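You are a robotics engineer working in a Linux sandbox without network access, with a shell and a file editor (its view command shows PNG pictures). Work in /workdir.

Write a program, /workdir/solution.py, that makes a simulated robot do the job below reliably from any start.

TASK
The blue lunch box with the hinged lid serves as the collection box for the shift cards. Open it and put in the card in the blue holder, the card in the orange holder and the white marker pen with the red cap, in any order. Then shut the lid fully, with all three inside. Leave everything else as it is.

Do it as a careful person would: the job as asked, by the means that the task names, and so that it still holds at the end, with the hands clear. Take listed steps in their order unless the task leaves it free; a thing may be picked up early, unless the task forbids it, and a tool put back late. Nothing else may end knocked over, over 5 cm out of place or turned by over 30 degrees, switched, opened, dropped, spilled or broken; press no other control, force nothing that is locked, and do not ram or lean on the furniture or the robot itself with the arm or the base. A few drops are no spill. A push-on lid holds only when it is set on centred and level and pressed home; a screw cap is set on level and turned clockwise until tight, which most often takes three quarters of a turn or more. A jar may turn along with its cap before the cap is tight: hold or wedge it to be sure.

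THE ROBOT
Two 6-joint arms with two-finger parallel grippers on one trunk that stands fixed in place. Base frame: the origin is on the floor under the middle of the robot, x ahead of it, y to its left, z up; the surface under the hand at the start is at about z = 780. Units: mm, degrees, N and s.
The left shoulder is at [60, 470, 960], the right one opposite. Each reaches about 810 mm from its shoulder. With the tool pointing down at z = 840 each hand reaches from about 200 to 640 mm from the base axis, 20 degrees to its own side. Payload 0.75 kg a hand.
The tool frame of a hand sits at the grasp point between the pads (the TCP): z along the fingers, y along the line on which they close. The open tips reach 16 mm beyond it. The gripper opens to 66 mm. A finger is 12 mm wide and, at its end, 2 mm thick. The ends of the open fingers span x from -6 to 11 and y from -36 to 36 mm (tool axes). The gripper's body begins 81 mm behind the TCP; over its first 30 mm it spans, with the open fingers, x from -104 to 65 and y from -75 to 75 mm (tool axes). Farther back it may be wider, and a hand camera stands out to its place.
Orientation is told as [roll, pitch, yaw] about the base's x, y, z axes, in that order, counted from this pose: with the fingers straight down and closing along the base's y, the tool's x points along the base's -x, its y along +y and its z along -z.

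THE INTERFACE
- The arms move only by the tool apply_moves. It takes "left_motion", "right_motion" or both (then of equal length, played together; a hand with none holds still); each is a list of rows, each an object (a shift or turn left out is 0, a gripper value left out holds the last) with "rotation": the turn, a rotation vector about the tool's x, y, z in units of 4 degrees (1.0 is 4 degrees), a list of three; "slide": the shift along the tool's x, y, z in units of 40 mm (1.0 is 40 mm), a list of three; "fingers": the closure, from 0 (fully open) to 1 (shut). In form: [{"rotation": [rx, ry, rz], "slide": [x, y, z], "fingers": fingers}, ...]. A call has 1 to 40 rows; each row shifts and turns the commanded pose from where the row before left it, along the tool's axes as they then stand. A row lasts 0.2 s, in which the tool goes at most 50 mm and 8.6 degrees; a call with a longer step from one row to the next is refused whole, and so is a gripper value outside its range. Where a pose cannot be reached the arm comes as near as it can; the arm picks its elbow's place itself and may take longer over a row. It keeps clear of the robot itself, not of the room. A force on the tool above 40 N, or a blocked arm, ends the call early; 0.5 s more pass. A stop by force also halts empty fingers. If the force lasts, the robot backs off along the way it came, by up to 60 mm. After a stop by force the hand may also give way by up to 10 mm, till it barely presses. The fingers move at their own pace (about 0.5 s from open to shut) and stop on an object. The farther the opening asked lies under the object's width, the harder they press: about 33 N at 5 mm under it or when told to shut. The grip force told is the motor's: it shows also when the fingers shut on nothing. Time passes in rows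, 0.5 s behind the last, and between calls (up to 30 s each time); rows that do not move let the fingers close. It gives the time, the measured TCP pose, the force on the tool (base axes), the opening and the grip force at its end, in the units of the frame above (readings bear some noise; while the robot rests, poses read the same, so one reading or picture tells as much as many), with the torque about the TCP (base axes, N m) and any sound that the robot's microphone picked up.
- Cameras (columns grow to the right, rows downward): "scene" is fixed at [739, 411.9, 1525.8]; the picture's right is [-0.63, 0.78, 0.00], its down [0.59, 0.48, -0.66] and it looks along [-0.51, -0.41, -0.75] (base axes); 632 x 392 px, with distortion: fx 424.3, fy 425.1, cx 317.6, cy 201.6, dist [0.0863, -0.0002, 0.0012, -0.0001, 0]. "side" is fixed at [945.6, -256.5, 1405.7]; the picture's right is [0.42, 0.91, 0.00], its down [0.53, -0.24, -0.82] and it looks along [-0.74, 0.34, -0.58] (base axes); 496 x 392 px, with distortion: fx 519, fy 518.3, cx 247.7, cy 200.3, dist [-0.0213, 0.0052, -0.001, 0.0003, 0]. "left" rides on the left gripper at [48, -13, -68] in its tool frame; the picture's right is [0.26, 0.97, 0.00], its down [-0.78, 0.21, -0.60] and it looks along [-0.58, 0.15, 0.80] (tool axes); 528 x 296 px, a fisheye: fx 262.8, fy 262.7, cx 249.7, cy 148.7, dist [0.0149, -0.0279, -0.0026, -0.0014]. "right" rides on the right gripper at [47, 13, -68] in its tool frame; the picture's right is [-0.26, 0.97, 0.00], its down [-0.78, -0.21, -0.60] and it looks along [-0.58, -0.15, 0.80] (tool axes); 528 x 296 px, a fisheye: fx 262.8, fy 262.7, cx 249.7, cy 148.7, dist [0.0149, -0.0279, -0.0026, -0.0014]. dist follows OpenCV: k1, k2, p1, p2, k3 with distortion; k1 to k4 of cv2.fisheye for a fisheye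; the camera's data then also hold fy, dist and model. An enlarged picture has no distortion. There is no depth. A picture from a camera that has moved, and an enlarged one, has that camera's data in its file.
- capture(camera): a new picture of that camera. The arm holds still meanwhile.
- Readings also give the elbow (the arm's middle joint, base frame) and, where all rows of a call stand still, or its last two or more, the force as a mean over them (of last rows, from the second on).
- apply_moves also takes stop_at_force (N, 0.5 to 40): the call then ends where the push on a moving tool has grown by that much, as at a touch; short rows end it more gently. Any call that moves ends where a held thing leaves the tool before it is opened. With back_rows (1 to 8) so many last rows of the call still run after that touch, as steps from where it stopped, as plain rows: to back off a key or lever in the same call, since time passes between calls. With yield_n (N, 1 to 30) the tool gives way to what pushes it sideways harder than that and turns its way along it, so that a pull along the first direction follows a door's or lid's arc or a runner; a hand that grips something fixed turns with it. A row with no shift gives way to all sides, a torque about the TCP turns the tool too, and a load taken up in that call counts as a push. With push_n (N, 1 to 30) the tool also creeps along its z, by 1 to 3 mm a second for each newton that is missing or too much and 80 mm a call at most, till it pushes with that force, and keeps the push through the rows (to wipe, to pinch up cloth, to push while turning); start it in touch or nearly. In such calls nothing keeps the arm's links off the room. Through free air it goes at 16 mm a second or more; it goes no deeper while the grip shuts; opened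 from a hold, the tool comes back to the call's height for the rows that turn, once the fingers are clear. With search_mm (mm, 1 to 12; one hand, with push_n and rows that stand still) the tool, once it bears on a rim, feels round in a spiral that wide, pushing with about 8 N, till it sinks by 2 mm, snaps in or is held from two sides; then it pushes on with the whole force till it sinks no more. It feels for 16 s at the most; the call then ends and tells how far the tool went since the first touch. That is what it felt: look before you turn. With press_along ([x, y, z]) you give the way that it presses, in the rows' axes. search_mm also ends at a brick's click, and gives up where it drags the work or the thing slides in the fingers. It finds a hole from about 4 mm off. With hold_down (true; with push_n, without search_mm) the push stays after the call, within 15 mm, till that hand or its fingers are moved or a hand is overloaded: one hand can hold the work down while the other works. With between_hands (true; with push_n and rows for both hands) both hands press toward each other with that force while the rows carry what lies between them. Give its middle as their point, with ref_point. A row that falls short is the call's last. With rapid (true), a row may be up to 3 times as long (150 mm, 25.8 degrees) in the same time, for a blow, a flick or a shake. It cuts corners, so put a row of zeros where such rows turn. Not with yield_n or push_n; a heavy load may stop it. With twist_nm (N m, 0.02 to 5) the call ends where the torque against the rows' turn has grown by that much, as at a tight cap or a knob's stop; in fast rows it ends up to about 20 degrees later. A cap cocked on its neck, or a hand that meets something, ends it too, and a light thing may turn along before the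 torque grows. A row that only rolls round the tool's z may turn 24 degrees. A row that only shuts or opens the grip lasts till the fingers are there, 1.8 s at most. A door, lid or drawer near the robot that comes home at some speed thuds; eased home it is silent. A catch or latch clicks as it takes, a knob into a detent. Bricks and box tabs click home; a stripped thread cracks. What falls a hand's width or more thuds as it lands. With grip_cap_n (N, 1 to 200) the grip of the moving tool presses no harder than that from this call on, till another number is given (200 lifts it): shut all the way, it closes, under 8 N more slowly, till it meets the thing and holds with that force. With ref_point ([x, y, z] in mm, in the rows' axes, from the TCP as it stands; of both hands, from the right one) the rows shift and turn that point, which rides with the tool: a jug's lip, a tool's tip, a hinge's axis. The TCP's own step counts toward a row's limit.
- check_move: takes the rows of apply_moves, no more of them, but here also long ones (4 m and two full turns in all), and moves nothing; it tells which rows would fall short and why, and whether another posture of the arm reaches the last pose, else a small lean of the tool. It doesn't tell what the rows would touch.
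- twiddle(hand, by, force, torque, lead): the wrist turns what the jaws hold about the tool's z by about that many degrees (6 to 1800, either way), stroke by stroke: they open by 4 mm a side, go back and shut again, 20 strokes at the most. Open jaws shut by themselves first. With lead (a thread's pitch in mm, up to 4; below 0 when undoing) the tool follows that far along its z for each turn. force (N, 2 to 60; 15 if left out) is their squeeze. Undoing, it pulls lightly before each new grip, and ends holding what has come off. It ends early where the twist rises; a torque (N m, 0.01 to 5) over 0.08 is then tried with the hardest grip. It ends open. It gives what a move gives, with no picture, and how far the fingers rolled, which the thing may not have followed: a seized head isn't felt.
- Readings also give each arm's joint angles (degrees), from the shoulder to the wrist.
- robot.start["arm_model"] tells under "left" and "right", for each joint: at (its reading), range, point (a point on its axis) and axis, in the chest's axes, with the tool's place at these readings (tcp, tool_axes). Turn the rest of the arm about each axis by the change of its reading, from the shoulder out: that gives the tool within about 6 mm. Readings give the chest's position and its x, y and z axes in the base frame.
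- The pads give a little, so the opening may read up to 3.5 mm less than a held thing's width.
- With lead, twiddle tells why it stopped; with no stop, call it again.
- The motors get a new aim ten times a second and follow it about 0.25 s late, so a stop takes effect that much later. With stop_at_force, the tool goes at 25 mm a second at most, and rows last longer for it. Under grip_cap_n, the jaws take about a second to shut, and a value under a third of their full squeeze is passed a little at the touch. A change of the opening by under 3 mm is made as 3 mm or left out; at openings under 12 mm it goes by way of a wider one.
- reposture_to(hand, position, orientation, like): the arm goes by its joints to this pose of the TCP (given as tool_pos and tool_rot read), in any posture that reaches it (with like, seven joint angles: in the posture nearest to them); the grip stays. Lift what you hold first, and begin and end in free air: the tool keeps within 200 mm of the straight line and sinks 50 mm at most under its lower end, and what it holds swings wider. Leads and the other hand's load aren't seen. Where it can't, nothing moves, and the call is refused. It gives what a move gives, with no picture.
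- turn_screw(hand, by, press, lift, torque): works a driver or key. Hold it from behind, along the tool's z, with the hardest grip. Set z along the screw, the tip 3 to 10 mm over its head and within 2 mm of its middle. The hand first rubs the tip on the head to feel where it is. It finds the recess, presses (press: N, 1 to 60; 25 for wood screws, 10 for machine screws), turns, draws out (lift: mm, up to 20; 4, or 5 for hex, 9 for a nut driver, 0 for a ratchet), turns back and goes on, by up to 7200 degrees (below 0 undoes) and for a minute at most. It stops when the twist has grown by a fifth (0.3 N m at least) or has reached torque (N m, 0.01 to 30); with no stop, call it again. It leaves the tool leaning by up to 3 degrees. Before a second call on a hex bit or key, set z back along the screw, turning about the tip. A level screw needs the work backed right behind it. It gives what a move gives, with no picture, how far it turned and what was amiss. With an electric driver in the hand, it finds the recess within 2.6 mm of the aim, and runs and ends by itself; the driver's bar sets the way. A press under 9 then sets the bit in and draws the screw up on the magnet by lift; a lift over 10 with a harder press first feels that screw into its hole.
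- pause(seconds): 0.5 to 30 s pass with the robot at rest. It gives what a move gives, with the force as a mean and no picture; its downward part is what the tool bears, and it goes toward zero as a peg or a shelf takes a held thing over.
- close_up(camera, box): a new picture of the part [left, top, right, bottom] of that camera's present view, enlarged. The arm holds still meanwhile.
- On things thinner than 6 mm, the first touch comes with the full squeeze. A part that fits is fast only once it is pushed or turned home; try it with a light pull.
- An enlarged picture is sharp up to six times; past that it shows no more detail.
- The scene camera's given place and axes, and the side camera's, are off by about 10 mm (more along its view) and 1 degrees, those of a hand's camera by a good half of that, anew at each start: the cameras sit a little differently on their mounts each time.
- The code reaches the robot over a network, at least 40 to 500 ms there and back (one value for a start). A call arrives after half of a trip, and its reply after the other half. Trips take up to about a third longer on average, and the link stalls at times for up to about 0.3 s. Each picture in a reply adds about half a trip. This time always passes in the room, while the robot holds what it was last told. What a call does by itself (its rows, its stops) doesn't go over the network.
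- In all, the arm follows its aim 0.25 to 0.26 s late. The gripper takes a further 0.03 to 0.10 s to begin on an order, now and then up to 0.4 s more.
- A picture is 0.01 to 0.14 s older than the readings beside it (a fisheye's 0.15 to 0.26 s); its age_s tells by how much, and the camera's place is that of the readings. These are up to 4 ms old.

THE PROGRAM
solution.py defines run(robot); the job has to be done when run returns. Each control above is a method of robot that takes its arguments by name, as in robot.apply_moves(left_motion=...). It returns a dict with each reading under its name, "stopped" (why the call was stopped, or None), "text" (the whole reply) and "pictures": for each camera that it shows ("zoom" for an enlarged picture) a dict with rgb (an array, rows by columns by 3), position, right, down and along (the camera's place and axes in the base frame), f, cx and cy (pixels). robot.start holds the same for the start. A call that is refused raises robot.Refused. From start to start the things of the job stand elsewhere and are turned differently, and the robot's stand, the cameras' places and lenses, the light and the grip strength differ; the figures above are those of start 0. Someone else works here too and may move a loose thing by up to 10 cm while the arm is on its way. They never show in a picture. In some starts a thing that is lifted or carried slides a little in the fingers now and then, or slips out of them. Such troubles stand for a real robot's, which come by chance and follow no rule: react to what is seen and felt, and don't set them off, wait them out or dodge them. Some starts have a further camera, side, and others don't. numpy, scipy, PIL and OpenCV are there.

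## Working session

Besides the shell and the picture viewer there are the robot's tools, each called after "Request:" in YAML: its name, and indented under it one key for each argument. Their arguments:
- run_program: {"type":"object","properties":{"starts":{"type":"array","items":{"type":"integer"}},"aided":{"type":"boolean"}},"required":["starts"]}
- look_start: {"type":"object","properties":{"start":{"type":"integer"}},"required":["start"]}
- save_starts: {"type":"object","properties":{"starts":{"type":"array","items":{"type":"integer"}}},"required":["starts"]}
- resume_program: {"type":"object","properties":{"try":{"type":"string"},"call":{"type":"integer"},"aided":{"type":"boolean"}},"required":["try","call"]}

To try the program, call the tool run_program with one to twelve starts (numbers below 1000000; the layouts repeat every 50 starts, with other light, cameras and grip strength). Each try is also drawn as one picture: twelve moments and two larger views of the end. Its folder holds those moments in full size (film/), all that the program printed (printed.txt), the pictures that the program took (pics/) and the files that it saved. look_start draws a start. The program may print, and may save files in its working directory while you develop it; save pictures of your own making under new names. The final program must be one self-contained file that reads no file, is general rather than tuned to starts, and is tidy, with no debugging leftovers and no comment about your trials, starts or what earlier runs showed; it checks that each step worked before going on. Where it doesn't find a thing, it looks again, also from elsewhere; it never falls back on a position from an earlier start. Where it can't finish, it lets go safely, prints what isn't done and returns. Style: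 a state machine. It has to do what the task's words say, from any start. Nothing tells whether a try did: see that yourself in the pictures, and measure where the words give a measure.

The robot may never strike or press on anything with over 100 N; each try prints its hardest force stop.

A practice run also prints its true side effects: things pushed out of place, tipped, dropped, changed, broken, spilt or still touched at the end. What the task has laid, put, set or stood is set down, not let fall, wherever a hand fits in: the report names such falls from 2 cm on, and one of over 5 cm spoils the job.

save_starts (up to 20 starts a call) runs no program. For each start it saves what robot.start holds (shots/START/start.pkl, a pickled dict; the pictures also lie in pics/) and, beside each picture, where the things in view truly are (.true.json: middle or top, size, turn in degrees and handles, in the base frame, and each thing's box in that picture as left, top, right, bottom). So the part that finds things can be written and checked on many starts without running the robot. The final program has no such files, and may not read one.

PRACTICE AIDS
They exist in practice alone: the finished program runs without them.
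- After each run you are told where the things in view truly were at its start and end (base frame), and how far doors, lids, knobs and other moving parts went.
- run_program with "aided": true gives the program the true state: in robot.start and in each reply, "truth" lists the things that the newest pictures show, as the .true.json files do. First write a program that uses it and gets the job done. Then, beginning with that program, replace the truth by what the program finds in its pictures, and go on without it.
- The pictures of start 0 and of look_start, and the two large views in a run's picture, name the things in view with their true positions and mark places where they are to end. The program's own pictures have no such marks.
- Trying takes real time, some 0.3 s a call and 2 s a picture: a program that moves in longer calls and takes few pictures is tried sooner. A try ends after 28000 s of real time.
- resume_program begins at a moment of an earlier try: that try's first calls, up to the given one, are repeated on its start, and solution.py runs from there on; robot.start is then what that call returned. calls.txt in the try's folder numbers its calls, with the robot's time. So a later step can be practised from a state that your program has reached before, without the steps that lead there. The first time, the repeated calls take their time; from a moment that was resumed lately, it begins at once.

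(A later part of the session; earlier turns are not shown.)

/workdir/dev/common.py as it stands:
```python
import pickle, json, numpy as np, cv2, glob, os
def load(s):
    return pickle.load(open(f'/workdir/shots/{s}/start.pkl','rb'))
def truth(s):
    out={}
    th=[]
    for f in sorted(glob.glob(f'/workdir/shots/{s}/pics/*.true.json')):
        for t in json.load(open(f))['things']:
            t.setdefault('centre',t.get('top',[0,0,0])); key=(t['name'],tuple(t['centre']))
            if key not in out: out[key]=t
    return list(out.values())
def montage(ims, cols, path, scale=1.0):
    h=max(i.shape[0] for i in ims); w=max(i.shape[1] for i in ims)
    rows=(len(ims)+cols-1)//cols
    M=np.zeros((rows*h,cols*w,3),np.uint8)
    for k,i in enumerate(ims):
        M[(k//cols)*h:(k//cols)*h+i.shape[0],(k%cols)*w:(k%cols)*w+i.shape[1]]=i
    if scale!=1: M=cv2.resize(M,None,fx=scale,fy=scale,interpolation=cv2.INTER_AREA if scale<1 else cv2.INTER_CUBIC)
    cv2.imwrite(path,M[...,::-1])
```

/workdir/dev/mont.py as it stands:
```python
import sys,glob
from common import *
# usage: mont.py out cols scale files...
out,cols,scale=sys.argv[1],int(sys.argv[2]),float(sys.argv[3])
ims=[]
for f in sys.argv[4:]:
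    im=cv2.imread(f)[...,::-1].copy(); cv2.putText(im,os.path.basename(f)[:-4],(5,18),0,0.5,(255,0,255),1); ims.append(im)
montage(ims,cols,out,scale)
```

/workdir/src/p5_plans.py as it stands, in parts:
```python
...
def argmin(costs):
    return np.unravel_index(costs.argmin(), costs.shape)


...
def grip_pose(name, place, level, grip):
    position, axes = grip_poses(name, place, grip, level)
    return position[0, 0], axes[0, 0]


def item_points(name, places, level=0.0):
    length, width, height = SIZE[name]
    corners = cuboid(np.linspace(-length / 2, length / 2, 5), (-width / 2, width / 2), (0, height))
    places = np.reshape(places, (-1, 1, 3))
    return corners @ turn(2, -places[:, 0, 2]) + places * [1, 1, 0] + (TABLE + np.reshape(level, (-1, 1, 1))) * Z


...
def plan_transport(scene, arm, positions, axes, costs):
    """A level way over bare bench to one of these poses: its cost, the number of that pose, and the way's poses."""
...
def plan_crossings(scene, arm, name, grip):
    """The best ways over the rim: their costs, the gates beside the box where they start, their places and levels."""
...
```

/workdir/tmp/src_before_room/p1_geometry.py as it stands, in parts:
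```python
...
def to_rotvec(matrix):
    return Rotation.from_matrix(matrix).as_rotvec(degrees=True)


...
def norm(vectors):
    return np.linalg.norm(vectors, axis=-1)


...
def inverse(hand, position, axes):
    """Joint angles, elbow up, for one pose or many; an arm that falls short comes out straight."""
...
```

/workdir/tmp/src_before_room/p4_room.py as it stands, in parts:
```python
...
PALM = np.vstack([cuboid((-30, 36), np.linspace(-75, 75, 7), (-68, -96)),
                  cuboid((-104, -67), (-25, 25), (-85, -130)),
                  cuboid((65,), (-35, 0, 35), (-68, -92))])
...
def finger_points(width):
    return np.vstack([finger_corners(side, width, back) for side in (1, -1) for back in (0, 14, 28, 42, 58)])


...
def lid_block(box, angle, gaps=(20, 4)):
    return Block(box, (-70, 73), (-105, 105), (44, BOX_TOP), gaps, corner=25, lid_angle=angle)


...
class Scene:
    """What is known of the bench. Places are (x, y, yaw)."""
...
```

Request:
run_program:
  starts: [100,101,119,123,125,129,132,137]
  aided: true

```text
start 100: the program ran to its end; ended at 531 s after 184 calls; force stops 0; side effects: none; picture: runs/031_start100/film.png
truly, at the start (base frame, mm): second lunch box lid middle [524.0, 66.0, 847.0], turned to -0.0 degrees (shut 0.0, open 105.0); shift card holder middle [343.0, 211.0, 783.0], turned -168.0 degrees; shift card holder middle [367.0, -190.0, 783.0], turned -82.0 degrees; marker pen middle [287.0, -99.0, 789.0], turned -80.0 degrees; steel hob knob middle [349.0, -292.0, 792.0], turned 176.0 degrees; steel hob knob middle [401.0, -291.0, 792.0], turned -180.0 degrees; lunch box middle [527.0, 66.0, 801.0], turned -90.0 degrees; steel hob knob middle [448.0, -292.0, 792.0], turned -177.0 degrees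; height gauge set key middle [650.0, -181.0, 977.0], slid to -0.0 (shut 0.0, open 5.0); height gauge plunger middle [650.0, -210.0, 1004.0], slid to -0.0 (shut 0.0, open 60.0); 20 mm gauge block middle [515.0, -250.0, 790.0], turned -176.0 degrees; drilled valve casting middle [607.0, -79.0, 792.0], turned -180.0 degrees
truly, at the end (base frame, mm): second lunch box lid middle [538.0, 65.0, 847.0], turned to -0.0 degrees (shut 0.0, open 105.0); shift card holder middle [532.0, 92.0, 787.0], turned -180.0 degrees; lunch box top [541.0, 65.0, 784.0], turned -90.0 degrees; shift card holder middle [541.0, 93.0, 793.0], turned -30.0 degrees; marker pen middle [520.0, 61.0, 801.0], turned -73.0 degrees; steel hob knob middle [349.0, -292.0, 792.0], turned 176.0 degrees; steel hob knob middle [401.0, -291.0, 792.0], turned -180.0 degrees; steel hob knob middle [448.0, -292.0, 792.0], turned -177.0 degrees; 20 mm gauge block middle [515.0, -250.0, 790.0], turned -176.0 degrees
truly, parts that move: second lunch box lid turns from 0 (shut) to 105 (open) degrees: -0 at the start, -0 to 105 on the way, -0 at the end; height gauge set key slides from 0 (shut) to 5 (open) mm: -0 at the start, -0 to -0 on the way, -0 at the end; height gauge plunger slides from 0 (shut) to 60 (open) mm: -0 at the start, -0 to -0 on the way, -0 at the end; main bench right drawer slides from 0 (shut) to 320 (open) mm: 0 at the start, 0 to 0 on the way, 0 at the end
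Setback in pick: the orange card is not where it was
Setback in pick: the orange card is not where it was
Done: both cards and the pen are in the shut box.
{'pick': 6, 'recover': 2, 'set_down': 1, 'open_lid': 1, 'aim': 4, 'stow': 3, 'search': 1, 'shut_lid': 1} {} 464s

start 101: the program ran to its end; ended at 1015 s after 323 calls; force stops 0; side effects: none; picture: runs/031_start101/film.png
truly, at the start (base frame, mm): second lunch box lid middle [389.0, 32.0, 847.0], turned to -0.0 degrees (shut 0.0, open 105.0); shift card holder middle [527.0, 213.0, 783.0], turned 50.0 degrees; shift card holder middle [367.0, -153.0, 783.0], turned -159.0 degrees; marker pen middle [223.0, 29.0, 789.0], turned 88.0 degrees; lunch box middle [392.0, 32.0, 801.0], turned -89.0 degrees; height gauge set key middle [600.0, -181.0, 977.0], slid to -0.0 (shut 0.0, open 5.0); height gauge plunger middle [600.0, -210.0, 1004.0], slid to -0.0 (shut 0.0, open 60.0); steel hob knob middle [299.0, -292.0, 792.0], turned 176.0 degrees; steel hob knob middle [351.0, -291.0, 792.0], turned -180.0 degrees; steel hob knob middle [398.0, -292.0, 792.0], turned -177.0 degrees; 20 mm gauge block middle [465.0, -250.0, 790.0], turned -176.0 degrees; drilled valve casting middle [557.0, -6.0, 792.0], turned 180.0 degrees
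truly, at the end (base frame, mm): second lunch box lid middle [388.0, 45.0, 847.0], turned to -0.0 degrees (shut 0.0, open 105.0); shift card holder middle [377.0, 171.0, 783.0], turned -175.0 degrees; lunch box top [390.0, 45.0, 784.0], turned -85.0 degrees; shift card holder middle [387.0, 27.0, 787.0], turned -169.0 degrees; marker pen middle [223.0, 29.0, 789.0], turned 88.0 degrees; steel hob knob middle [299.0, -292.0, 792.0], turned 176.0 degrees; steel hob knob middle [353.0, -301.0, 792.0], turned -180.0 degrees; steel hob knob middle [398.0, -292.0, 792.0], turned -178.0 degrees; 20 mm gauge block middle [465.0, -250.0, 790.0], turned -176.0 degrees; lunch box middle [390.0, 45.0, 801.0], turned -85.0 degrees; cotton rag middle [437.0, -452.0, 781.0], its own corners [[571.0, -364.0, 781.0], [314.0, -359.0, 782.0], [307.0, -531.0, 781.0], [563.0, -536.0, 781.0]], 100% lying open; height gauge plunger middle [600.0, -210.0, 1004.0], slid to -0.0 (shut 0.0, open 60.0); height gauge set key middle [600.0, -181.0, 977.0], slid to -0.0 (shut 0.0, open 5.0)
truly, parts that move: second lunch box lid turns from 0 (shut) to 105 (open) degrees: -0 at the start, -0 to 105 on the way, -0 at the end; height gauge set key slides from 0 (shut) to 5 (open) mm: -0 at the start, -0 to -0 on the way, -0 at the end; height gauge plunger slides from 0 (shut) to 60 (open) mm: -0 at the start, -0 to -0 on the way, -0 at the end; main bench right drawer slides from 0 (shut) to 320 (open) mm: 0 at the start, 0 to 0 on the way, 0 at the end
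Setback in pick: the pen is not where it was
Setback in pick: the pen is not where it was
Setback in pick: the pen is not where it was
Setback in pick: the pen is not where it was
Setback in pick: the orange card is not where it was
Not done: the pen is not in the box.
{'open_lid': 3, 'aim': 7, 'pick': 7, 'stow': 2, 'recover': 5, 'search': 3, 'make_room': 2, 'shut_lid': 2, 'drag': 2} {'pen': 2} 945s

start 119: the program ran to its end; ended at 379 s after 135 calls; force stops 0; side effects: none; picture: runs/031_start119/film.png
truly, at the start (base frame, mm): second lunch box lid middle [479.0, -11.0, 847.0], turned to -0.0 degrees (shut 0.0, open 105.0); shift card holder middle [563.0, 196.0, 783.0], turned -47.0 degrees; shift card holder middle [443.0, -191.0, 783.0], turned -158.0 degrees; marker pen middle [337.0, -138.0, 789.0], turned -104.0 degrees; height gauge set key middle [600.0, -231.0, 977.0], slid to -0.0 (shut 0.0, open 5.0); height gauge plunger middle [600.0, -260.0, 1004.0], slid to -0.0 (shut 0.0, open 60.0); steel hob knob middle [299.0, -342.0, 792.0], turned 176.0 degrees; lunch box middle [482.0, -11.0, 801.0], turned -88.0 degrees; steel hob knob middle [351.0, -341.0, 792.0], turned -180.0 degrees; steel hob knob middle [398.0, -342.0, 792.0], turned -177.0 degrees; 20 mm gauge block middle [465.0, -300.0, 790.0], turned -176.0 degrees
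truly, at the end (base frame, mm): second lunch box lid middle [495.0, -11.0, 847.0], turned to -0.0 degrees (shut 0.0, open 105.0); shift card holder middle [496.0, 11.0, 787.0], turned -43.0 degrees; lunch box top [498.0, -11.0, 784.0], turned -87.0 degrees; shift card holder middle [502.0, -37.0, 793.0], turned -148.0 degrees; marker pen middle [474.0, -30.0, 801.0], turned -101.0 degrees; steel hob knob middle [299.0, -342.0, 792.0], turned 176.0 degrees; steel hob knob middle [351.0, -341.0, 792.0], turned -180.0 degrees; steel hob knob middle [398.0, -342.0, 792.0], turned -177.0 degrees; 20 mm gauge block middle [465.0, -300.0, 790.0], turned -176.0 degrees; height gauge plunger middle [600.0, -260.0, 1004.0], slid to -0.0 (shut 0.0, open 60.0); height gauge set key middle [600.0, -231.0, 977.0], slid to -0.0 (shut 0.0, open 5.0)
truly, parts that move: second lunch box lid turns from 0 (shut) to 105 (open) degrees: -0 at the start, -0 to 105 on the way, -0 at the end; height gauge set key slides from 0 (shut) to 5 (open) mm: -0 at the start, -0 to -0 on the way, -0 at the end; height gauge plunger slides from 0 (shut) to 60 (open) mm: -0 at the start, -0 to -0 on the way, -0 at the end; main bench right drawer slides from 0 (shut) to 320 (open) mm: 0 at the start, 0 to 0 on the way, 0 at the end
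Done: both cards and the pen are in the shut box.
{'open_lid': 1, 'aim': 3, 'pick': 3, 'stow': 3, 'shut_lid': 1} {} 331s

start 123: the program ran to its end; ended at 467 s after 154 calls; force stops 0; side effects: none; picture: runs/031_start123/film.png
truly, at the start (base frame, mm): second lunch box lid middle [524.0, 60.0, 847.0], turned to -0.0 degrees (shut 0.0, open 105.0); shift card holder middle [443.0, 252.0, 783.0], turned 0.0 degrees; shift card holder middle [394.0, -75.0, 783.0], turned 176.0 degrees; marker pen middle [379.0, 124.0, 789.0], turned 75.0 degrees; steel hob knob middle [299.0, -242.0, 792.0], turned 176.0 degrees; steel hob knob middle [351.0, -241.0, 792.0], turned -180.0 degrees; height gauge plunger middle [600.0, -160.0, 1004.0], slid to -0.0 (shut 0.0, open 60.0); height gauge set key middle [600.0, -131.0, 977.0], slid to -0.0 (shut 0.0, open 5.0); steel hob knob middle [398.0, -242.0, 792.0], turned -177.0 degrees; 20 mm gauge block middle [465.0, -200.0, 790.0], turned -176.0 degrees; lunch box middle [527.0, 60.0, 801.0], turned -90.0 degrees
truly, at the end (base frame, mm): second lunch box lid middle [533.0, 64.0, 847.0], turned to -0.0 degrees (shut 0.0, open 105.0); shift card holder middle [527.0, 87.0, 787.0], turned 0.0 degrees; shift card holder middle [535.0, 88.0, 793.0], turned 150.0 degrees; marker pen middle [510.0, 86.0, 804.0], turned 89.0 degrees; steel hob knob middle [299.0, -242.0, 792.0], turned 176.0 degrees; steel hob knob middle [351.0, -241.0, 792.0], turned -180.0 degrees; steel hob knob middle [398.0, -242.0, 792.0], turned -177.0 degrees; 20 mm gauge block middle [465.0, -200.0, 790.0], turned -176.0 degrees; cotton rag middle [437.0, -402.0, 781.0], its own corners [[571.0, -314.0, 781.0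], [314.0, -309.0, 782.0], [307.0, -481.0, 781.0], [563.0, -486.0, 781.0]], 100% lying open
truly, parts that move: second lunch box lid turns from 0 (shut) to 105 (open) degrees: -0 at the start, -0 to 105 on the way, -0 at the end; height gauge plunger slides from 0 (shut) to 60 (open) mm: -0 at the start, -0 to -0 on the way, -0 at the end; height gauge set key slides from 0 (shut) to 5 (open) mm: -0 at the start, -0 to -0 on the way, -0 at the end; main bench right drawer slides from 0 (shut) to 320 (open) mm: 0 at the start, 0 to 0 on the way, 0 at the end
Done: both cards and the pen are in the shut box.
{'pick': 4, 'set_down': 1, 'open_lid': 1, 'aim': 3, 'stow': 3, 'shut_lid': 1} {} 473s

start 125: the program ran to its end; ended at 375 s after 145 calls; force stops 0; side effects: none; picture: runs/031_start125/film.png
truly, at the start (base frame, mm): second lunch box lid middle [445.0, 10.0, 847.0], turned to -0.0 degrees (shut 0.0, open 105.0); shift card holder middle [292.0, 208.0, 783.0], turned 37.0 degrees; shift card holder middle [436.0, -163.0, 783.0], turned -65.0 degrees; marker pen middle [288.0, -81.0, 789.0], turned 107.0 degrees; lunch box middle [448.0, 10.0, 801.0], turned -90.0 degrees; steel hob knob middle [349.0, -292.0, 792.0], turned 176.0 degrees; steel hob knob middle [401.0, -291.0, 792.0], turned -180.0 degrees; steel hob knob middle [448.0, -292.0, 792.0], turned -177.0 degrees; height gauge set key middle [650.0, -181.0, 977.0], slid to -0.0 (shut 0.0, open 5.0); height gauge plunger middle [650.0, -210.0, 1004.0], slid to -0.0 (shut 0.0, open 60.0); drilled valve casting middle [565.0, -38.0, 792.0], turned 180.0 degrees; 20 mm gauge block middle [515.0, -250.0, 790.0], turned -176.0 degrees
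truly, at the end (base frame, mm): second lunch box lid middle [453.0, 9.0, 847.0], turned to -0.0 degrees (shut 0.0, open 105.0); shift card holder middle [454.0, 56.0, 787.0], turned 16.0 degrees; shift card holder middle [446.0, -14.0, 787.0], turned 1.0 degrees; marker pen middle [435.0, 11.0, 799.0], turned 90.0 degrees; steel hob knob middle [349.0, -292.0, 792.0], turned 176.0 degrees; steel hob knob middle [401.0, -291.0, 792.0], turned -180.0 degrees; steel hob knob middle [448.0, -292.0, 792.0], turned -177.0 degrees; 20 mm gauge block middle [515.0, -250.0, 790.0], turned -176.0 degrees
truly, parts that move: second lunch box lid turns from 0 (shut) to 105 (open) degrees: -0 at the start, -0 to 105 on the way, -0 at the end; height gauge set key slides from 0 (shut) to 5 (open) mm: -0 at the start, -0 to -0 on the way, -0 at the end; height gauge plunger slides from 0 (shut) to 60 (open) mm: -0 at the start, -0 to -0 on the way, -0 at the end; main bench right drawer slides from 0 (shut) to 320 (open) mm: 0 at the start, 0 to 0 on the way, 0 at the end
Setback in pick: the blue card is not where it was
Done: both cards and the pen are in the shut box.
{'open_lid': 1, 'aim': 4, 'pick': 4, 'recover': 1, 'stow': 3, 'shut_lid': 1} {} 341s

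start 129: the program ran to its end; ended at 491 s after 184 calls; force stops 0; side effects: none; picture: runs/031_start129/film.png
truly, at the start (base frame, mm): second lunch box lid middle [499.0, 65.0, 847.0], turned to -0.0 degrees (shut 0.0, open 105.0); shift card holder middle [410.0, 261.0, 783.0], turned 158.0 degrees; shift card holder middle [437.0, -162.0, 783.0], turned -138.0 degrees; marker pen middle [303.0, -91.0, 789.0], turned -37.0 degrees; steel hob knob middle [299.0, -292.0, 792.0], turned 176.0 degrees; steel hob knob middle [351.0, -291.0, 792.0], turned -180.0 degrees; height gauge set key middle [600.0, -181.0, 977.0], slid to -0.0 (shut 0.0, open 5.0); height gauge plunger middle [600.0, -210.0, 1004.0], slid to -0.0 (shut 0.0, open 60.0); steel hob knob middle [398.0, -292.0, 792.0], turned -177.0 degrees; lunch box middle [499.0, 68.0, 801.0], turned -1.0 degrees; 20 mm gauge block middle [465.0, -250.0, 790.0], turned -176.0 degrees; drilled valve casting middle [596.0, -38.0, 792.0], turned 180.0 degrees
truly, at the end (base frame, mm): second lunch box lid middle [502.0, 75.0, 847.0], turned to -0.0 degrees (shut 0.0, open 105.0); shift card holder middle [476.0, 78.0, 787.0], turned -94.0 degrees; lunch box top [502.0, 78.0, 784.0], turned -3.0 degrees; shift card holder middle [456.0, 78.0, 793.0], turned -94.0 degrees; marker pen middle [502.0, 51.0, 802.0], turned -5.0 degrees; steel hob knob middle [299.0, -292.0, 792.0], turned 176.0 degrees; steel hob knob middle [351.0, -291.0, 792.0], turned -180.0 degrees; steel hob knob middle [398.0, -292.0, 792.0], turned -177.0 degrees; 20 mm gauge block middle [465.0, -250.0, 790.0], turned -176.0 degrees; cotton rag middle [437.0, -452.0, 781.0], its own corners [[571.0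, -364.0, 781.0], [314.0, -359.0, 782.0], [307.0, -531.0, 781.0], [563.0, -536.0, 781.0]], 100% lying open; height gauge plunger middle [600.0, -210.0, 1004.0], slid to -0.0 (shut 0.0, open 60.0)
truly, parts that move: second lunch box lid turns from 0 (shut) to 105 (open) degrees: -0 at the start, -0 to 105 on the way, -0 at the end; height gauge set key slides from 0 (shut) to 5 (open) mm: -0 at the start, -0 to -0 on the way, -0 at the end; height gauge plunger slides from 0 (shut) to 60 (open) mm: -0 at the start, -0 to -0 on the way, -0 at the end; main bench right drawer slides from 0 (shut) to 320 (open) mm: 0 at the start, 0 to 0 on the way, 0 at the end
Done: both cards and the pen are in the shut box.
{'pick': 5, 'set_down': 2, 'open_lid': 1, 'aim': 3, 'stow': 3, 'shut_lid': 1} {} 452s

start 132: the program ran to its end; ended at 519 s after 191 calls; force stops 0; side effects: none; picture: runs/031_start132/film.png
truly, at the start (base frame, mm): second lunch box lid middle [525.0, 70.0, 847.0], turned to -0.0 degrees (shut 0.0, open 105.0); shift card holder middle [541.0, 259.0, 783.0], turned 41.0 degrees; shift card holder middle [406.0, -152.0, 783.0], turned -144.0 degrees; marker pen middle [329.0, 75.0, 789.0], turned 162.0 degrees; steel hob knob middle [349.0, -242.0, 792.0], turned 176.0 degrees; lunch box middle [527.0, 71.0, 801.0], turned -65.0 degrees; steel hob knob middle [401.0, -241.0, 792.0], turned -180.0 degrees; height gauge plunger middle [650.0, -160.0, 1004.0], slid to -0.0 (shut 0.0, open 60.0); steel hob knob middle [448.0, -242.0, 792.0], turned -177.0 degrees; height gauge set key middle [650.0, -131.0, 977.0], slid to -0.0 (shut 0.0, open 5.0); 20 mm gauge block middle [515.0, -200.0, 790.0], turned -176.0 degrees
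truly, at the end (base frame, mm): second lunch box lid middle [541.0, 74.0, 847.0], turned to -0.0 degrees (shut 0.0, open 105.0); shift card holder middle [529.0, 96.0, 787.0], turned -5.0 degrees; lunch box top [543.0, 76.0, 784.0], turned -65.0 degrees; shift card holder middle [532.0, 96.0, 793.0], turned -5.0 degrees; marker pen middle [529.0, 94.0, 805.0], turned 145.0 degrees; steel hob knob middle [349.0, -242.0, 792.0], turned 176.0 degrees; steel hob knob middle [401.0, -241.0, 792.0], turned -180.0 degrees; steel hob knob middle [448.0, -242.0, 792.0], turned -177.0 degrees; cotton rag middle [487.0, -402.0, 781.0], its own corners [[621.0, -314.0, 781.0], [364.0, -309.0, 782.0], [357.0, -481.0, 781.0], [613.0, -486.0, 781.0]], 100% lying open; 20 mm gauge block middle [515.0, -200.0, 790.0], turned -176.0 degrees
truly, parts that move: second lunch box lid turns from 0 (shut) to 105 (open) degrees: -0 at the start, -0 to 105 on the way, -0 at the end; height gauge plunger slides from 0 (shut) to 60 (open) mm: -0 at the start, -0 to -0 on the way, -0 at the end; height gauge set key slides from 0 (shut) to 5 (open) mm: -0 at the start, -0 to -0 on the way, -0 at the end; main bench right drawer slides from 0 (shut) to 320 (open) mm: 0 at the start, 0 to 0 on the way, 0 at the end
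Setback in pick: the orange card is not where it was
Done: both cards and the pen are in the shut box.
{'pick': 6, 'set_down': 2, 'open_lid': 1, 'aim': 4, 'stow': 3, 'recover': 1, 'shut_lid': 1} {} 470s

start 137: the program ran to its end; ended at 409 s after 155 calls; force stops 0; side effects: none; picture: runs/031_start137/film.png
truly, at the start (base frame, mm): second lunch box lid middle [453.0, 10.0, 847.0], turned to -0.0 degrees (shut 0.0, open 105.0); shift card holder middle [429.0, 199.0, 783.0], turned -109.0 degrees; shift card holder middle [334.0, -203.0, 783.0], turned -17.0 degrees; marker pen middle [309.0, -37.0, 789.0], turned -108.0 degrees; lunch box middle [456.0, 10.0, 801.0], turned -90.0 degrees; steel hob knob middle [349.0, -292.0, 792.0], turned 176.0 degrees; steel hob knob middle [401.0, -291.0, 792.0], turned -180.0 degrees; height gauge plunger middle [650.0, -210.0, 1004.0], slid to -0.0 (shut 0.0, open 60.0); height gauge set key middle [650.0, -181.0, 977.0], slid to -0.0 (shut 0.0, open 5.0); steel hob knob middle [448.0, -292.0, 792.0], turned -177.0 degrees; 20 mm gauge block middle [515.0, -250.0, 790.0], turned -176.0 degrees; drilled valve casting middle [573.0, -38.0, 792.0], turned 180.0 degrees
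truly, at the end (base frame, mm): second lunch box lid middle [461.0, 9.0, 847.0], turned to -0.0 degrees (shut 0.0, open 105.0); shift card holder middle [462.0, 33.0, 787.0], turned 165.0 degrees; lunch box top [464.0, 9.0, 784.0], turned -89.0 degrees; shift card holder middle [466.0, -14.0, 791.0], turned 31.0 degrees; marker pen middle [440.0, -21.0, 803.0], turned -75.0 degrees; steel hob knob middle [349.0, -292.0, 792.0], turned 176.0 degrees; steel hob knob middle [401.0, -291.0, 792.0], turned -180.0 degrees; steel hob knob middle [448.0, -292.0, 792.0], turned -177.0 degrees; 20 mm gauge block middle [515.0, -250.0, 790.0], turned -176.0 degrees
truly, parts that move: second lunch box lid turns from 0 (shut) to 105 (open) degrees: -0 at the start, -0 to 105 on the way, -0 at the end; height gauge plunger slides from 0 (shut) to 60 (open) mm: -0 at the start, -0 to -0 on the way, -0 at the end; height gauge set key slides from 0 (shut) to 5 (open) mm: -0 at the start, -0 to -0 on the way, -0 at the end
Setback in stow: the left arm stopped: stopped in row 28 (left hand): the held thing left the tool; the commanded pose is now the measured one
Done: both cards and the pen are in the shut box.
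{'open_lid': 1, 'aim': 4, 'pick': 4, 'stow': 4, 'recover': 1, 'shut_lid': 1} {'blue card': 0} 420s
```

```bash
cd /workdir && grep -v "lookout\|plan_lid\|choose\|gauge\|     front\|grip 0.0\|line \|touched\|find F632 shut\|find F632 open\|transport" runs/031_start101/log.txt | sed -E 's/ +/ /g; s/\[ /[/g; s/, x,.*//' | cut -c1-150 | head -130
```

```text
[0 0s] find_box
 find H shut 60 (sc 0.72 sup 0.94, ([381.8, 33.6, 4.5]), err, ([-10.2, 2. , -176.7])
 = shut -0.0 box [383.1 29.3 181.8] [-8.9 -2.3 0.6] home [383.1 29.3 1.8] front 0.47 {} []
[10 24s] survey
 find F632 blue card 460 (sc 0.70 sup 0.99, ([518. , 211.3, 51.1]), err, ([-9. , -1.7, 1.1])
 find F632 orange card 460 (sc 0.65 sup 0.97, ([362.8, -154. , 21.1]), err, ([-4.2, -1. , 0.1])
 find F632 pen 460 (sc 0.52 sup 0.54, ([218.3, 25.6, 90.2]), err, ([-4.7, -3.4, 2.2])
 = shut -0.0 box [383.1 29.3 181.7] [-8.9 -2.2 0.6] home [383.1 29.3 1.8] front 0.47 {'b': [518.0, 211.0, 51.0], 'o': [363.0, -154.0, 21.0], 'p': [218
[13 40s] open_lid
 sight box (sup 0.98, err, ([7.1, -5. , 0.6]), dev, ([0.5, 0.7, 0.4, 0.4, 0.4, 1.3])) twist [-2.8 2.7 0.6] lift 1.0
 GATE moved False
 played box lid 105.0 box [403. 32.6 -178.9]
[24 71s] survey
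 find F632 blue card 130 (sc 0.68 sup 0.99, ([518. , 211.3, 51.1]), err, ([-9. , -1.7, 1.1])
 find F632 orange card 130 (sc 0.45 sup 0.95, ([363.1, -153.8, 21. ]), err, ([-3.9, -0.8, -0. ])
 find F632 pen 130 (sc 0.52 sup 0.54, ([218.2, 25.7, 90.2]), err, ([-4.8, -3.3, 2.2])
 = open 105.0 box [401. 32.2 181. ] [-2. -0.4 -0.1] home [383.1 29.3 1.8] front 0.74 {'b': [518.0, 211.0, 51.0], 'o': [363.0, -154.0, 21.0], 'p': [218
[28 83s] aim
 sight box (sup 0.76, err, ([-1.9, 0.5, -0.1]), dev, ([0.9, 1. , 0.2, 0.3, 0.5, 0.4])) twist [0.8 2. 3.1] lift 1.5
[32 94s] pick blue card left 0.3 [10. 0. 0.] True
 find H blue card 35 (sc 0.68 sup 0.97, ([527.3, 209.5, 51.5]), err, ([0.3, -3.5, 1.5])
 sight blue card twist [-1.2 -1.5 2.7] lift -1.1
 find H blue card 35 (sc 0.61 sup 0.98, ([528.2, 211.4, 51.3]), err, ([1.2, -1.6, 1.3])
 sight blue card twist [-1.8 -2.4 2.6] lift -1.2
 grip 0 53.1
[45 124s] stow blue card left 0.3 [10. 0. 0.] True
 call 47 ['heard: click'] lid -0.0
 GATE moved False true-believed [0.9 -0.6 -2.2] underside 53.0 pick lift -2.5 box lift 1.5 box off [7.1 26.4 1.6]
 inside 0.60 [404. 56.2 15. ] [1. 1.2 -1. ]
[55 159s] survey
 find F632 orange card 130 None
 find F632 pen 130 (sc 0.51 sup 0.54, ([218.3, 25.6, 90.2]), err, ([-4.7, -3.4, 2.2])
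 = shut -0.0 box [391.5 -119.4 179.6] [-7.5 -2.1 0.1] home [383.1 29.3 1.8] front 0.74 {'o': [363.0, -154.0, 21.0], 'p': [218.0, 26.0, 90.0]} ['blue c
[58 176s] open_lid
 sight box (sup 0.89, err, ([2.7, -4.9, 0.1]), dev, ([0.7, 0.9, 0.8, 0.4, 0.4, 1.2])) twist [-3. 2.1 -0.1] lift -1.2
 GATE moved False
 played box lid 105.0 box [411. -115.6 178.9]
[68 209s] survey
 find F632 orange card 130 None
 find F632 pen 130 (sc 0.52 sup 0.54, ([218.4, 25.8, 90.3]), err, ([-4.6, -3.2, 2.3])
 = open 105.0 box [409.9 -115.8 180.2] [-1.1 -0.2 1.3] home [383.1 29.3 1.8] front 0.92 {'o': [363.0, -154.0, 21.0], 'p': [218.0, 26.0, 90.0]} ['blue 
[71 221s] aim
 sight box (sup 0.86, err, ([6.2, -2.2, 1.3]), dev, ([0.6, 0.8, 0.3, 0.3, 0.6, 1.6])) twist [-1.8 -3. -1.3] lift 5.2
[74 233s] pick pen right 0.8 [0. 0. -20.] True
 find H pen 35 (sc 0.45 sup 0.57, ([224. , 9.5, 92.8]), err, ([1. , -19.5, 4.8])
 sight pen twist [-1.9 -2.8 -1.4] lift 3.7
 find H pen 35 (sc 0.29 sup 0.26, ([218.1, 11.1, 90.9]), err, ([-4.9, -17.9, 2.9])
 EXC Setback('the pen is not where it was')
[81 255s] recover
[84 258s] survey
 find F632 orange card 130 None
 find F632 pen 460 (sc 0.52 sup 0.54, ([218.2, 25.8, 90.1]), err, ([-4.8, -3.2, 2.1])
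 = open 105.0 box [409.8 -115.8 180.2] [-1.2 -0.2 1.3] home [383.1 29.3 1.8] front 0.92 {'o': [363.0, -154.0, 21.0], 'p': [218.0, 26.0, 90.0]} ['blue 
[87 274s] aim
 sight box (sup 0.85, err, ([5.4, -2.3, 1.3]), dev, ([0.5, 0.6, 0.3, 0.3, 0.5, 1.4])) twist [-1.7 -2.9 -1.5] lift 5.0
[91 284s] pick pen right 0.8 [0. 0. -20.] True
 find H pen 35 (sc 0.45 sup 0.55, ([223.9, 9.6, 92.9]), err, ([0.9, -19.4, 4.9])
 sight pen twist [-1.8 -2.7 -1.6] lift 3.6
 find H pen 35 (sc 0.29 sup 0.26, ([218. , 10.9, 90.9]), err, ([-5. , -18.1, 2.9])
 EXC Setback('the pen is not where it was')
[98 304s] recover
[101 308s] survey
 find F632 orange card 130 None
 find F632 pen 460 (sc 0.52 sup 0.53, ([218. , 25.9, 90. ]), err, ([-5. , -3.1, 2. ])
 inside 0.03 [494. -127.7 277.5] [271. -156.7 9.5]
 = open 105.0 box [410. -115.7 180.1] [-1. -0.1 1.2] home [383.1 29.3 1.8] front 0.92 {'o': [363.0, -154.0, 21.0]} ['blue card']
[104 323s] search
 find H pen 460 None
 inside 0.04 [443. -37.7 15. ] [220. -66.7 -73. ]
 find H pen 460 None
 inside 0.06 [350. -58.7 105. ] [127. -87.7 17. ]
 find H pen 460 (sc 0.29 sup 0.81, ([204.7, 20.7, 88.9]), err, ([-18.3, -8.3, 0.9])
 inside 0.08 [365. -187.7 52.5] [142. -216.7 -35.5]
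 find H pen 460 (sc 0.31 sup 0.64, ([217.9, 24. , 90.6]), err, ([-5.1, -5. , 2.6])
 inside 0.07 [356. -85.7 195. ] [133. -114.7 -73. ]
 find H pen 460 None
 inside 0.07 [428. -34.7 90. ] [205. -63.7 2. ]
 find H pen 460 None
 inside 0.08 [389. -34.7 270. ] [166. -63.7 2. ]
 find H pen 460 None
 inside 0.13 [386. -193.7 97.5] [163. -222.7 9.5]
[133 414s] survey
 find F632 orange card 130 None
 find F632 pen 460 (sc 0.52 sup 0.54, ([218.4, 25.6, 90.3]), err, ([-4.6, -3.4, 2.3])
 = open 105.0 box [409.8 -115.8 180.2] [-1.2 -0.3 1.3] home [383.1 29.3 1.8] front 0.92 {'o': [363.0, -154.0, 21.0], 'p': [218.0, 26.0, 90.0]} ['blue 
[135 423s] aim
 sight box (sup 0.84, err, ([5.5, -2.3, 1.3]), dev, ([0.5, 0.6, 0.3, 0.3, 0.5, 1.4])) twist [-1.8 -2.9 -1.5] lift 5.0
[139 435s] pick pen right 0.8 [0. 0. -20.] True
 find H pen 35 (sc 0.43 sup 0.55, ([224.1, 9.8, 92.8]), err, ([1.1, -19.2, 4.8])
 sight pen twist [-1.8 -2.7 -1.5] lift 3.6
 find H pen 35 (sc 0.27 sup 0.26, ([217.9, 11.5, 91. ]), err, ([-5.1, -17.5, 3. ])
 EXC Setback('the pen is not where it was')
[146 456s] recover
[149 459s] survey
 find F632 orange card 130 None
 find F632 pen 460 (sc 0.52 sup 0.54, ([218.3, 25.9, 90.2]), err, ([-4.7, -3.1, 2.2])
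 = open 105.0 box [409.7 -115.9 180.2] [-1.3 -0.3 1.4] home [383.1 29.3 1.8] front 0.92 {'o': [363.0, -154.0, 21.0], 'p': [218.0, 26.0, 90.0]} ['blue 
[152 474s] aim
 sight box (sup 0.84, err, ([5.4, -2.3, 1.4]), dev, ([0.5, 0.6, 0.3, 0.3, 0.5, 1.4])) twist [-1.7 -2.9 -1.5] lift 4.8
[156 485s] pick pen right 0.8 [0. 0. -20.] True
 find H pen 35 (sc 0.43 sup 0.56, ([223.5, 9.9, 92.9]), err, ([0.5, -19.1, 4.9])
 sight pen twist [-1.8 -2.7 -1.5] lift 3.7
 find H pen 35 (sc 0.29 sup 0.27, ([218.1, 11. , 91.1]), err, ([-4.9, -18. , 3.1])
 EXC Setback('the pen is not where it was')
[163 511s] recover
[166 513s] survey
 find F632 orange card 130 None
 find F632 pen 460 (sc 0.52 sup 0.54, ([218.3, 25.7, 90.1]), err, ([-4.7, -3.3, 2.1])
 inside 0.03 [493.8 -127.8 277.5] [270.8 -156.8 9.5]
 = open 105.0 box [409.8 -115.8 180.2] [-1.2 -0.2 1.3] home [383.1 29.3 1.8] front 0.92 {'o': [363.0, -154.0, 21.0]} ['blue card']
[169 527s] search
 find H pen 460 None
 inside 0.04 [442.8 -37.8 15. ] [219.8 -66.8 -73. ]
 find H pen 460 None
 inside 0.06 [349.8 -55.8 105. ] [126.8 -84.8 17. ]
 find H pen 460 (sc 0.29 sup 0.84, ([204.4, 20.5, 88.8]), err, ([-18.6, -8.5, 0.8])
 inside 0.08 [364.8 -187.8 52.5] [141.8 -216.8 -35.5]
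 find H pen 460 (sc 0.30 sup 0.78, ([218.3, 24.1, 90.5]), err, ([-4.7, -4.9, 2.5])
 inside 0.07 [352.8 -88.8 195. ] [129.8 -117.8 -73. ]
 find H pen 460 None
 inside 0.07 [424.8 -34.8 262.5] [201.8 -63.8 -5.5]
 find H pen 460 None
 inside 0.08 [388.8 -34.8 270. ] [165.8 -63.8 2. ]
 find H pen 460 None
 inside 0.13 [385.8 -193.8 97.5] [162.8 -222.8 9.5]
[198 616s] survey
 find F632 orange card 130 None
 find F632 pen 460 (sc 0.52 sup 0.54, ([218.1, 25.6, 90.1]), err, ([-4.9, -3.4, 2.1])
 = open 105.0 box [410.1 -115.6 180. ] [-0.9 -0. 1.1] home [383.1 29.3 1.8] front 0.92 {'o': [363.0, -154.0, 21.0], 'p': [218.0, 26.0, 90.0]} ['blue c
[200 630s] make_room
```

```bash
cd /workdir && ls runs/031_start101/pics | grep png | tr '\n' ' '
```

```text
000_left.png 000_right.png 000_scene.png 000_side.png 007_scene.png 008_zoom.png 013_left.png 017_scene.png 022_right.png 026_scene.png 037_scene.png 042_left.png 048_left.png 052_left.png 064_scene.png 071_left.png 075_scene.png 079_right.png 082_scene.png 091_scene.png 095_right.png 100_right.png 103_right.png 111_scene.png 115_right.png 120_right.png 123_right.png 131_scene.png 134_right.png 139_left.png 143_left.png 149_right.png 155_left.png 158_left.png 164_right.png 166_scene.png 170_right.png 175_right.png 178_right.png 185_scene.png 189_right.png 194_right.png 197_right.png 204_scene.png 207_right.png 211_left.png 216_left.png 221_right.png 227_left.png 230_left.png 235_right.png 238_scene.png 241_right.png 244_scene.png 251_scene.png 255_right.png 258_scene.png 269_scene.png 272_right.png 275_scene.png 282_scene.png 285_right.png 288_right.png 293_scene.png 297_right.png 300_scene.png 304_right.png 307_right.png 310_right.png 321_scene.png 327_right.png 330_scene.png 334_right.png 336_scene.png 342_scene.png 346_right.png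 349_scene.png 359_scene.png 
```

```bash
cd /workdir && P=runs/031_start101/pics; python3 dev/mont.py tmp/m.png 3 1.0 $P/037_scene.png $P/052_left.png $P/064_scene.png $P/071_left.png $P/100_right.png $P/103_right.png; grep -n -B3 -A8 "^\[45 " runs/031_start101/log.txt | cut -c1-200; sed -n '50,66p' runs/031_start101/calls.txt | tr '\n' ';'
```

```text
50-    touched: lift -2.5
51-     grip 0 53.1
52-     line left off [-0.5 -0.7 -0.5] F [-3.1, 0.8, -8.0] w 53.1
53:[45 124s] stow blue card left 0.3 [10.  0.  0.] True
54-     transport 2.8 of 1.7 len 186 spin -215
55-   call 47 ['heard: click'] lid -0.0
56-     find F632 open 260 None
57-    GATE moved False true-believed [ 0.9 -0.6 -2.2] underside 53.0 pick lift -2.5 box lift 1.5 box off [ 7.1 26.4  1.6]
58-     line left off [ 1.7  0.5 -3. ] F [0.4, 1.4, 7.0] w 53.1
59-     line left off [ 1.1 -1.1  0.5] F [-0.3, 0.4, -9.0] w 66.1
60-     lookout left 0.1 [ 0. 20.  5.]
61-     inside 0.60 [404.   56.2  15. ] [ 1.   1.2 -1. ]
50 162.3 s apply_moves;51 163.3 s apply_moves;52 165.8 s apply_moves;53 168.8 s apply_moves;54 169.8 s pause;55 169.9 s capture;56 178.7 s apply_moves;57 180.8 s apply_moves;58 180.9 s capture;59 192.4 s apply_moves;60 193.4 s pause;61 193.4 s capture;62 194.9 s apply_moves;63 197.5 s apply_moves;64 197.5 s capture;65 199.2 s apply_moves;66 207.8 s apply_moves;
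```

View /workdir/tmp/m.png

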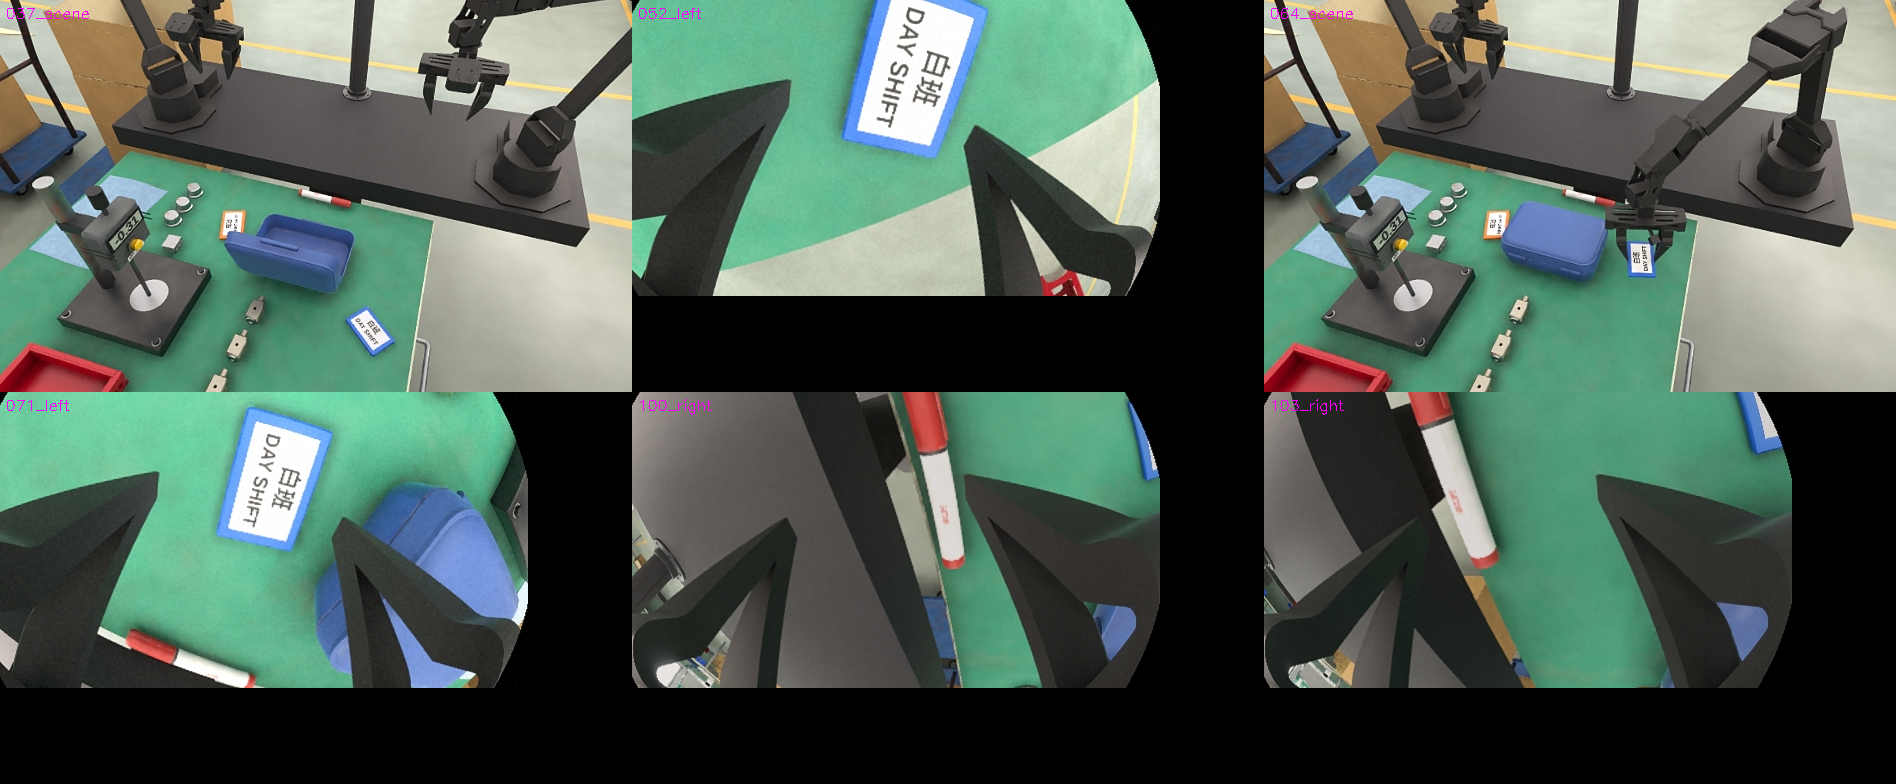

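```bash
cd /workdir && cat dev/t_plan.py | head -40; cat runs/031_start101/pics/052_left.json | head -c 600; echo; sed -n '56,64p' runs/031_start101/calls.txt; python3 - <<'EOF'
import pickle
d=pickle.load(open('/workdir/runs/031_start101/dump.pkl','rb'))
for e in d[:5]: print(e['kind'], e['hand'], e['told'][0], e['place'])
EOF
```

```text
from lib import *
import time
np.set_printoptions(precision=0,suppress=True)
def scene_of(s):
    L=layout(s); S=load(s); sc=Scene(); sc.box=L['box']; sc.gauge=np.array([*(L['gauge'] if L['gauge'] is not None else (600,-10)),0])
    sc.loose={n:L[k] for n,k in zip(ITEMS,('blue','orange','pen'))}; sc.ground=[]
    for c in('scene','side'):
        v=View(S['pictures'][c]); F=find(v,SHUT_BOX,L['box'],60,[L['box'][2]]); v.move(F.tilt,v.pivot,F.lift*Z)
        v.move(turn(2,L['box'][2]-F.place[2]),F.place*[1,1,0],(L['box']-F.place)*[1,1,0]); sc.ground.append(v)
    for h in HANDS:
        v,p,R,q=handview(S,h); v.pivot=p; v.doubt=(2.5,4); F=find(v,SHUT_BOX,L['box'],80,[L['box'][2]])
        if F and F.support>.4:
            v.move(F.tilt,v.pivot,F.lift*Z); v.move(turn(2,L['box'][2]-F.place[2]),F.place*[1,1,0],(L['box']-F.place)*[1,1,0]); sc.ground.append(v)
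    sc.map_bench(sc.ground)
    return sc
if __name__=='__main__':
  for s in (map(int,sys.argv[1:]) if sys.argv[1:] else range(40)):
    sc=scene_of(s); t=time.time(); b=plan_berth(sc); ld=sc.loading(b); o=plan_lid(sc,b,(Opening,Hooking))
    line=f'{s:2d} {(b-sc.box)[:2]} open {o.cost:.1f}{str(o.hand)[0]}{o.width}'
    c=plan_lid(sc,b,(Shutting,)); line+=f' shut {c.cost:.1f}{c.hand[0]}'
    if norm(b-sc.box)>1: line+=' drag %.1f'%plan_fingertips(sc,'box',BOX_TOP*Z,b-sc.box,8,0).cost
    for n in ITEMS:
        f=plan_fetch(ld,n); line+=f' | {n[0]} {f.cost:.1f}{f.hand[0]}'
        if f.cost>EASY:
            r=plan_relay(sc,ld,n); line+=f' R {r.cost:.1f}{str(r.hand)[0]}'
            if min(r.cost,f.cost)>1.5 and n!='pen': d=plan_card_drag(sc,ld,n); line+=f' D {d.cost:.1f} {(d.positions[3]-d.positions[2])[:2] if d.hand else 0}'
    print(line,f'{time.time()-t:.0f}s',flush=True)
{"position": [541.4, 182.3, 919.3], "right": [-0.9312, 0.3622, 0.0408], "down": [0.3442, 0.8368, 0.4258], "along": [0.1201, 0.4105, -0.9039], "f": 262.8, "cx": 249.7, "cy": 148.7, "fy": 262.7, "dist": [0.0149, -0.0279, -0.0026, -0.0014], "model": "fisheye", "age_s": 0.194}
56 178.7 s apply_moves
57 180.8 s apply_moves
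58 180.9 s capture
59 192.4 s apply_moves
60 193.4 s pause
61 193.4 s capture
62 194.9 s apply_moves
63 197.5 s apply_moves
64 197.5 s capture
shut right [284.2  68.4 895.7] [399.0510337   26.57184917 181.74662641]
open left [375.9  30.  880.5] [401.13698693  33.11383365 181.0258659 ]
blue card left [500.3 215.7 884.3] [527.25234188 209.53136934  51.46856794]
blue card left [550.2 215.2 842.7] [528.19096165 211.38306659  51.34880655]
shut right [ 293.1 -118.7  892.4] [ 401.69352384 -122.21322549  179.556352  ]
```

```bash
cd /workdir && sed -n '43,51p' runs/031_start101/calls.txt; cat > tmp/t_tr.py <<'EOF'
import sys; sys.path.insert(0,'/workdir/dev')
from lib import *
import pickle
np.set_printoptions(precision=1,suppress=True,linewidth=200)
d=pickle.load(open('/workdir/runs/031_start101/dump.pkl','rb'))
e=d[3]; print(e['told'][1], e['twist2'])
sc=Scene(); sc.box=np.array([401,32.2,181.]); sc.lid_open=True; sc.gauge=np.array([600,-210,0.]); sc.depths=np.full((185,185),100,np.float32)
class A: pass
a=A(); a.hand='left'; name='blue card'; grip=np.array([10.,0,0])
for flip in (0,180):
    place=np.array([528.2,211.4,51.3+flip]); p,R=grip_pose(name,place,0,grip)
    print(flip, 'angle to told', norm(to_rotvec(R@e['told'][1].T)))
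    if norm(to_rotvec(R@e['told'][1].T))>30: continue
    a.load=(item_points(name,place)[0]-p)@R; a.position=p+44*Z; a.axes=R; a.joints=inverse('left',a.position,R); a.points=lambda: np.vstack([finger_points(53),a.load])
    costs,gates,axes,places,levels=plan_crossings(sc,a,name,grip)
    c,goal,track,turns=plan_transport(sc,a,gates-10*Z,axes,costs)
    print(c,costs[goal],track[[0,8,16]], 16*to_rotvec(turns[1]@turns[0].T)[2], a.joints)
    lb=lid_block(sc.box,105)
    for t,T in zip(track,turns):
        pts=t+PALM@T.T
        loc=(pts-lb.centre)@lb.axes; gap=norm(np.maximum(np.abs(loc)-lb.half,0)); i=gap.argmin()
        print(t, 'gap %.0f'%gap[i], PALM[i], loc[i], inverse('left',t,T))
EOF
python3 tmp/t_tr.py
```

```text
43 134.8 s apply_moves
44 136.2 s apply_moves
45 138.4 s apply_moves
46 147.8 s apply_moves
47 153.9 s apply_moves
48 154.9 s apply_moves
49 154.9 s capture
50 162.3 s apply_moves
51 163.3 s apply_moves
[[-0.6 -0.8 -0.1]
 [-0.8  0.6 -0.2]
 [ 0.2 -0.  -1. ]] [[ 1. -0. -0.]
 [ 0.  1.  0.]
 [ 0. -0.  1.]]
0 angle to told 3.4093875064219428
2.4200912432931045 1.6420785517614238 [[532.5 216.8 839.9]
 [370.1 292.4 839.9]
 [391.4 184.1 839.9]] -230.2999999999998 [24.6 45.9 61.4 10.  75.4 73.1]
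[532.5 216.8 839.9] gap 17 [ 65. -35. -68.] [  33.3 -119.7   19.5] [24.6 45.9 61.4 10.  75.4 73.1]
[512.2 226.2 839.9] gap 23 [ 36. -75. -96.] [  59.  -120.3   28.2] [24.9 42.7 67.4  9.1 74.8 59. ]
[491.9 235.7 839.9] gap 18 [ 36. -75. -68.] [  21.1 -123.4   -6.6] [25.5 39.6 73.2  7.7 74.1 45.4]
[471.6 245.1 839.9] gap 38 [-30. -75. -68.] [  16.4 -142.4   20.2] [26.3 36.4 79.1  5.9 72.9 32.2]
[451.3 254.6 839.9] gap 37 [-30. -75. -96.] [  34.2 -141.2  -19.9] [27.2 33.2 85.   3.8 71.2 19.5]
[431.  264.  839.9] gap 58 [-104.  -25. -130.] [  67.2 -161.9   23.5] [28.4 29.8 91.1  1.4 69.1  7.1]
[410.7 273.5 839.9] gap 42 [-104.  -25. -130.] [  56.6 -147.3  -15.9] [29.7 26.3 97.3 -1.  66.4 -4.8]
[390.4 282.9 839.9] gap 58 [-104.  -25.  -85.] [   0.6 -144.6  -53.8] [ 31.2  22.6 103.7  -3.5  63.3 -16.5]
[370.1 292.4 839.9] gap 75 [-104.   25.  -85.] [  -0.2 -165.2  -56.7] [ 32.7  18.7 110.2  -6.   59.8 -27.8]
[372.7 278.8 839.9] gap 75 [-104.   25.  -85.] [  -6.3 -136.6  -79.5] [ 35.1  19.4 109.1  -7.9  59.2 -38.6]
[375.4 265.3 839.9] gap 91 [-30.  75. -96.] [  23.8 -182.6  -58.6] [ 37.3  19.9 108.2  -9.7  58.  -49.7]
[378.1 251.7 839.9] gap 73 [-30.  75. -68.] [  -5.6 -157.4  -62.1] [ 39.2  20.3 107.5 -11.1  56.5 -61.3]
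[380.7 238.2 839.9] gap 70 [-30.  75. -68.] [  -9.5 -131.2  -76.5] [ 40.8  20.7 106.9 -12.1  54.7 -73.4]
[383.4 224.7 839.9] gap 63 [ 36.  75. -68.] [   9.3 -154.2  -50.7] [ 42.1  21.  106.3 -12.6  52.7 -86.1]
[386.1 211.1 839.9] gap 52 [ 36.  75. -68.] [   6.9 -124.8  -59.6] [ 43.   21.4 105.6 -12.4  50.6 -99.5]
[388.8 197.6 839.9] gap 60 [ 65.  35. -68.] [  13.  -144.7  -56.2] [  43.6   21.9  104.8  -11.4   48.7 -113.7]
[391.4 184.1 839.9] gap 51 [ 65.  35. -68.] [  11.8 -117.   -60.7] [  44.    22.6  103.7   -9.7   47.1 -128.8]
180 angle to told 177.06915727564518
```

```bash
cd /workdir && cat > solution.py <<'EOF'
from PIL import Image
def run(robot):
    s = robot.start
    print(s['left_tool_pos'], s['left_tool_rot'], s['left_joint angles'])
    for c, box in (('scene', [200, 100, 500, 340]), ('side', [150, 40, 480, 330])):
        r = robot.close_up(camera=c, box=box)
        print([(t['name'], t.get('now'), t['centre']) for t in r['truth'] if 'lunch' in t['name']])
EOF
```

```text
(no output)
```

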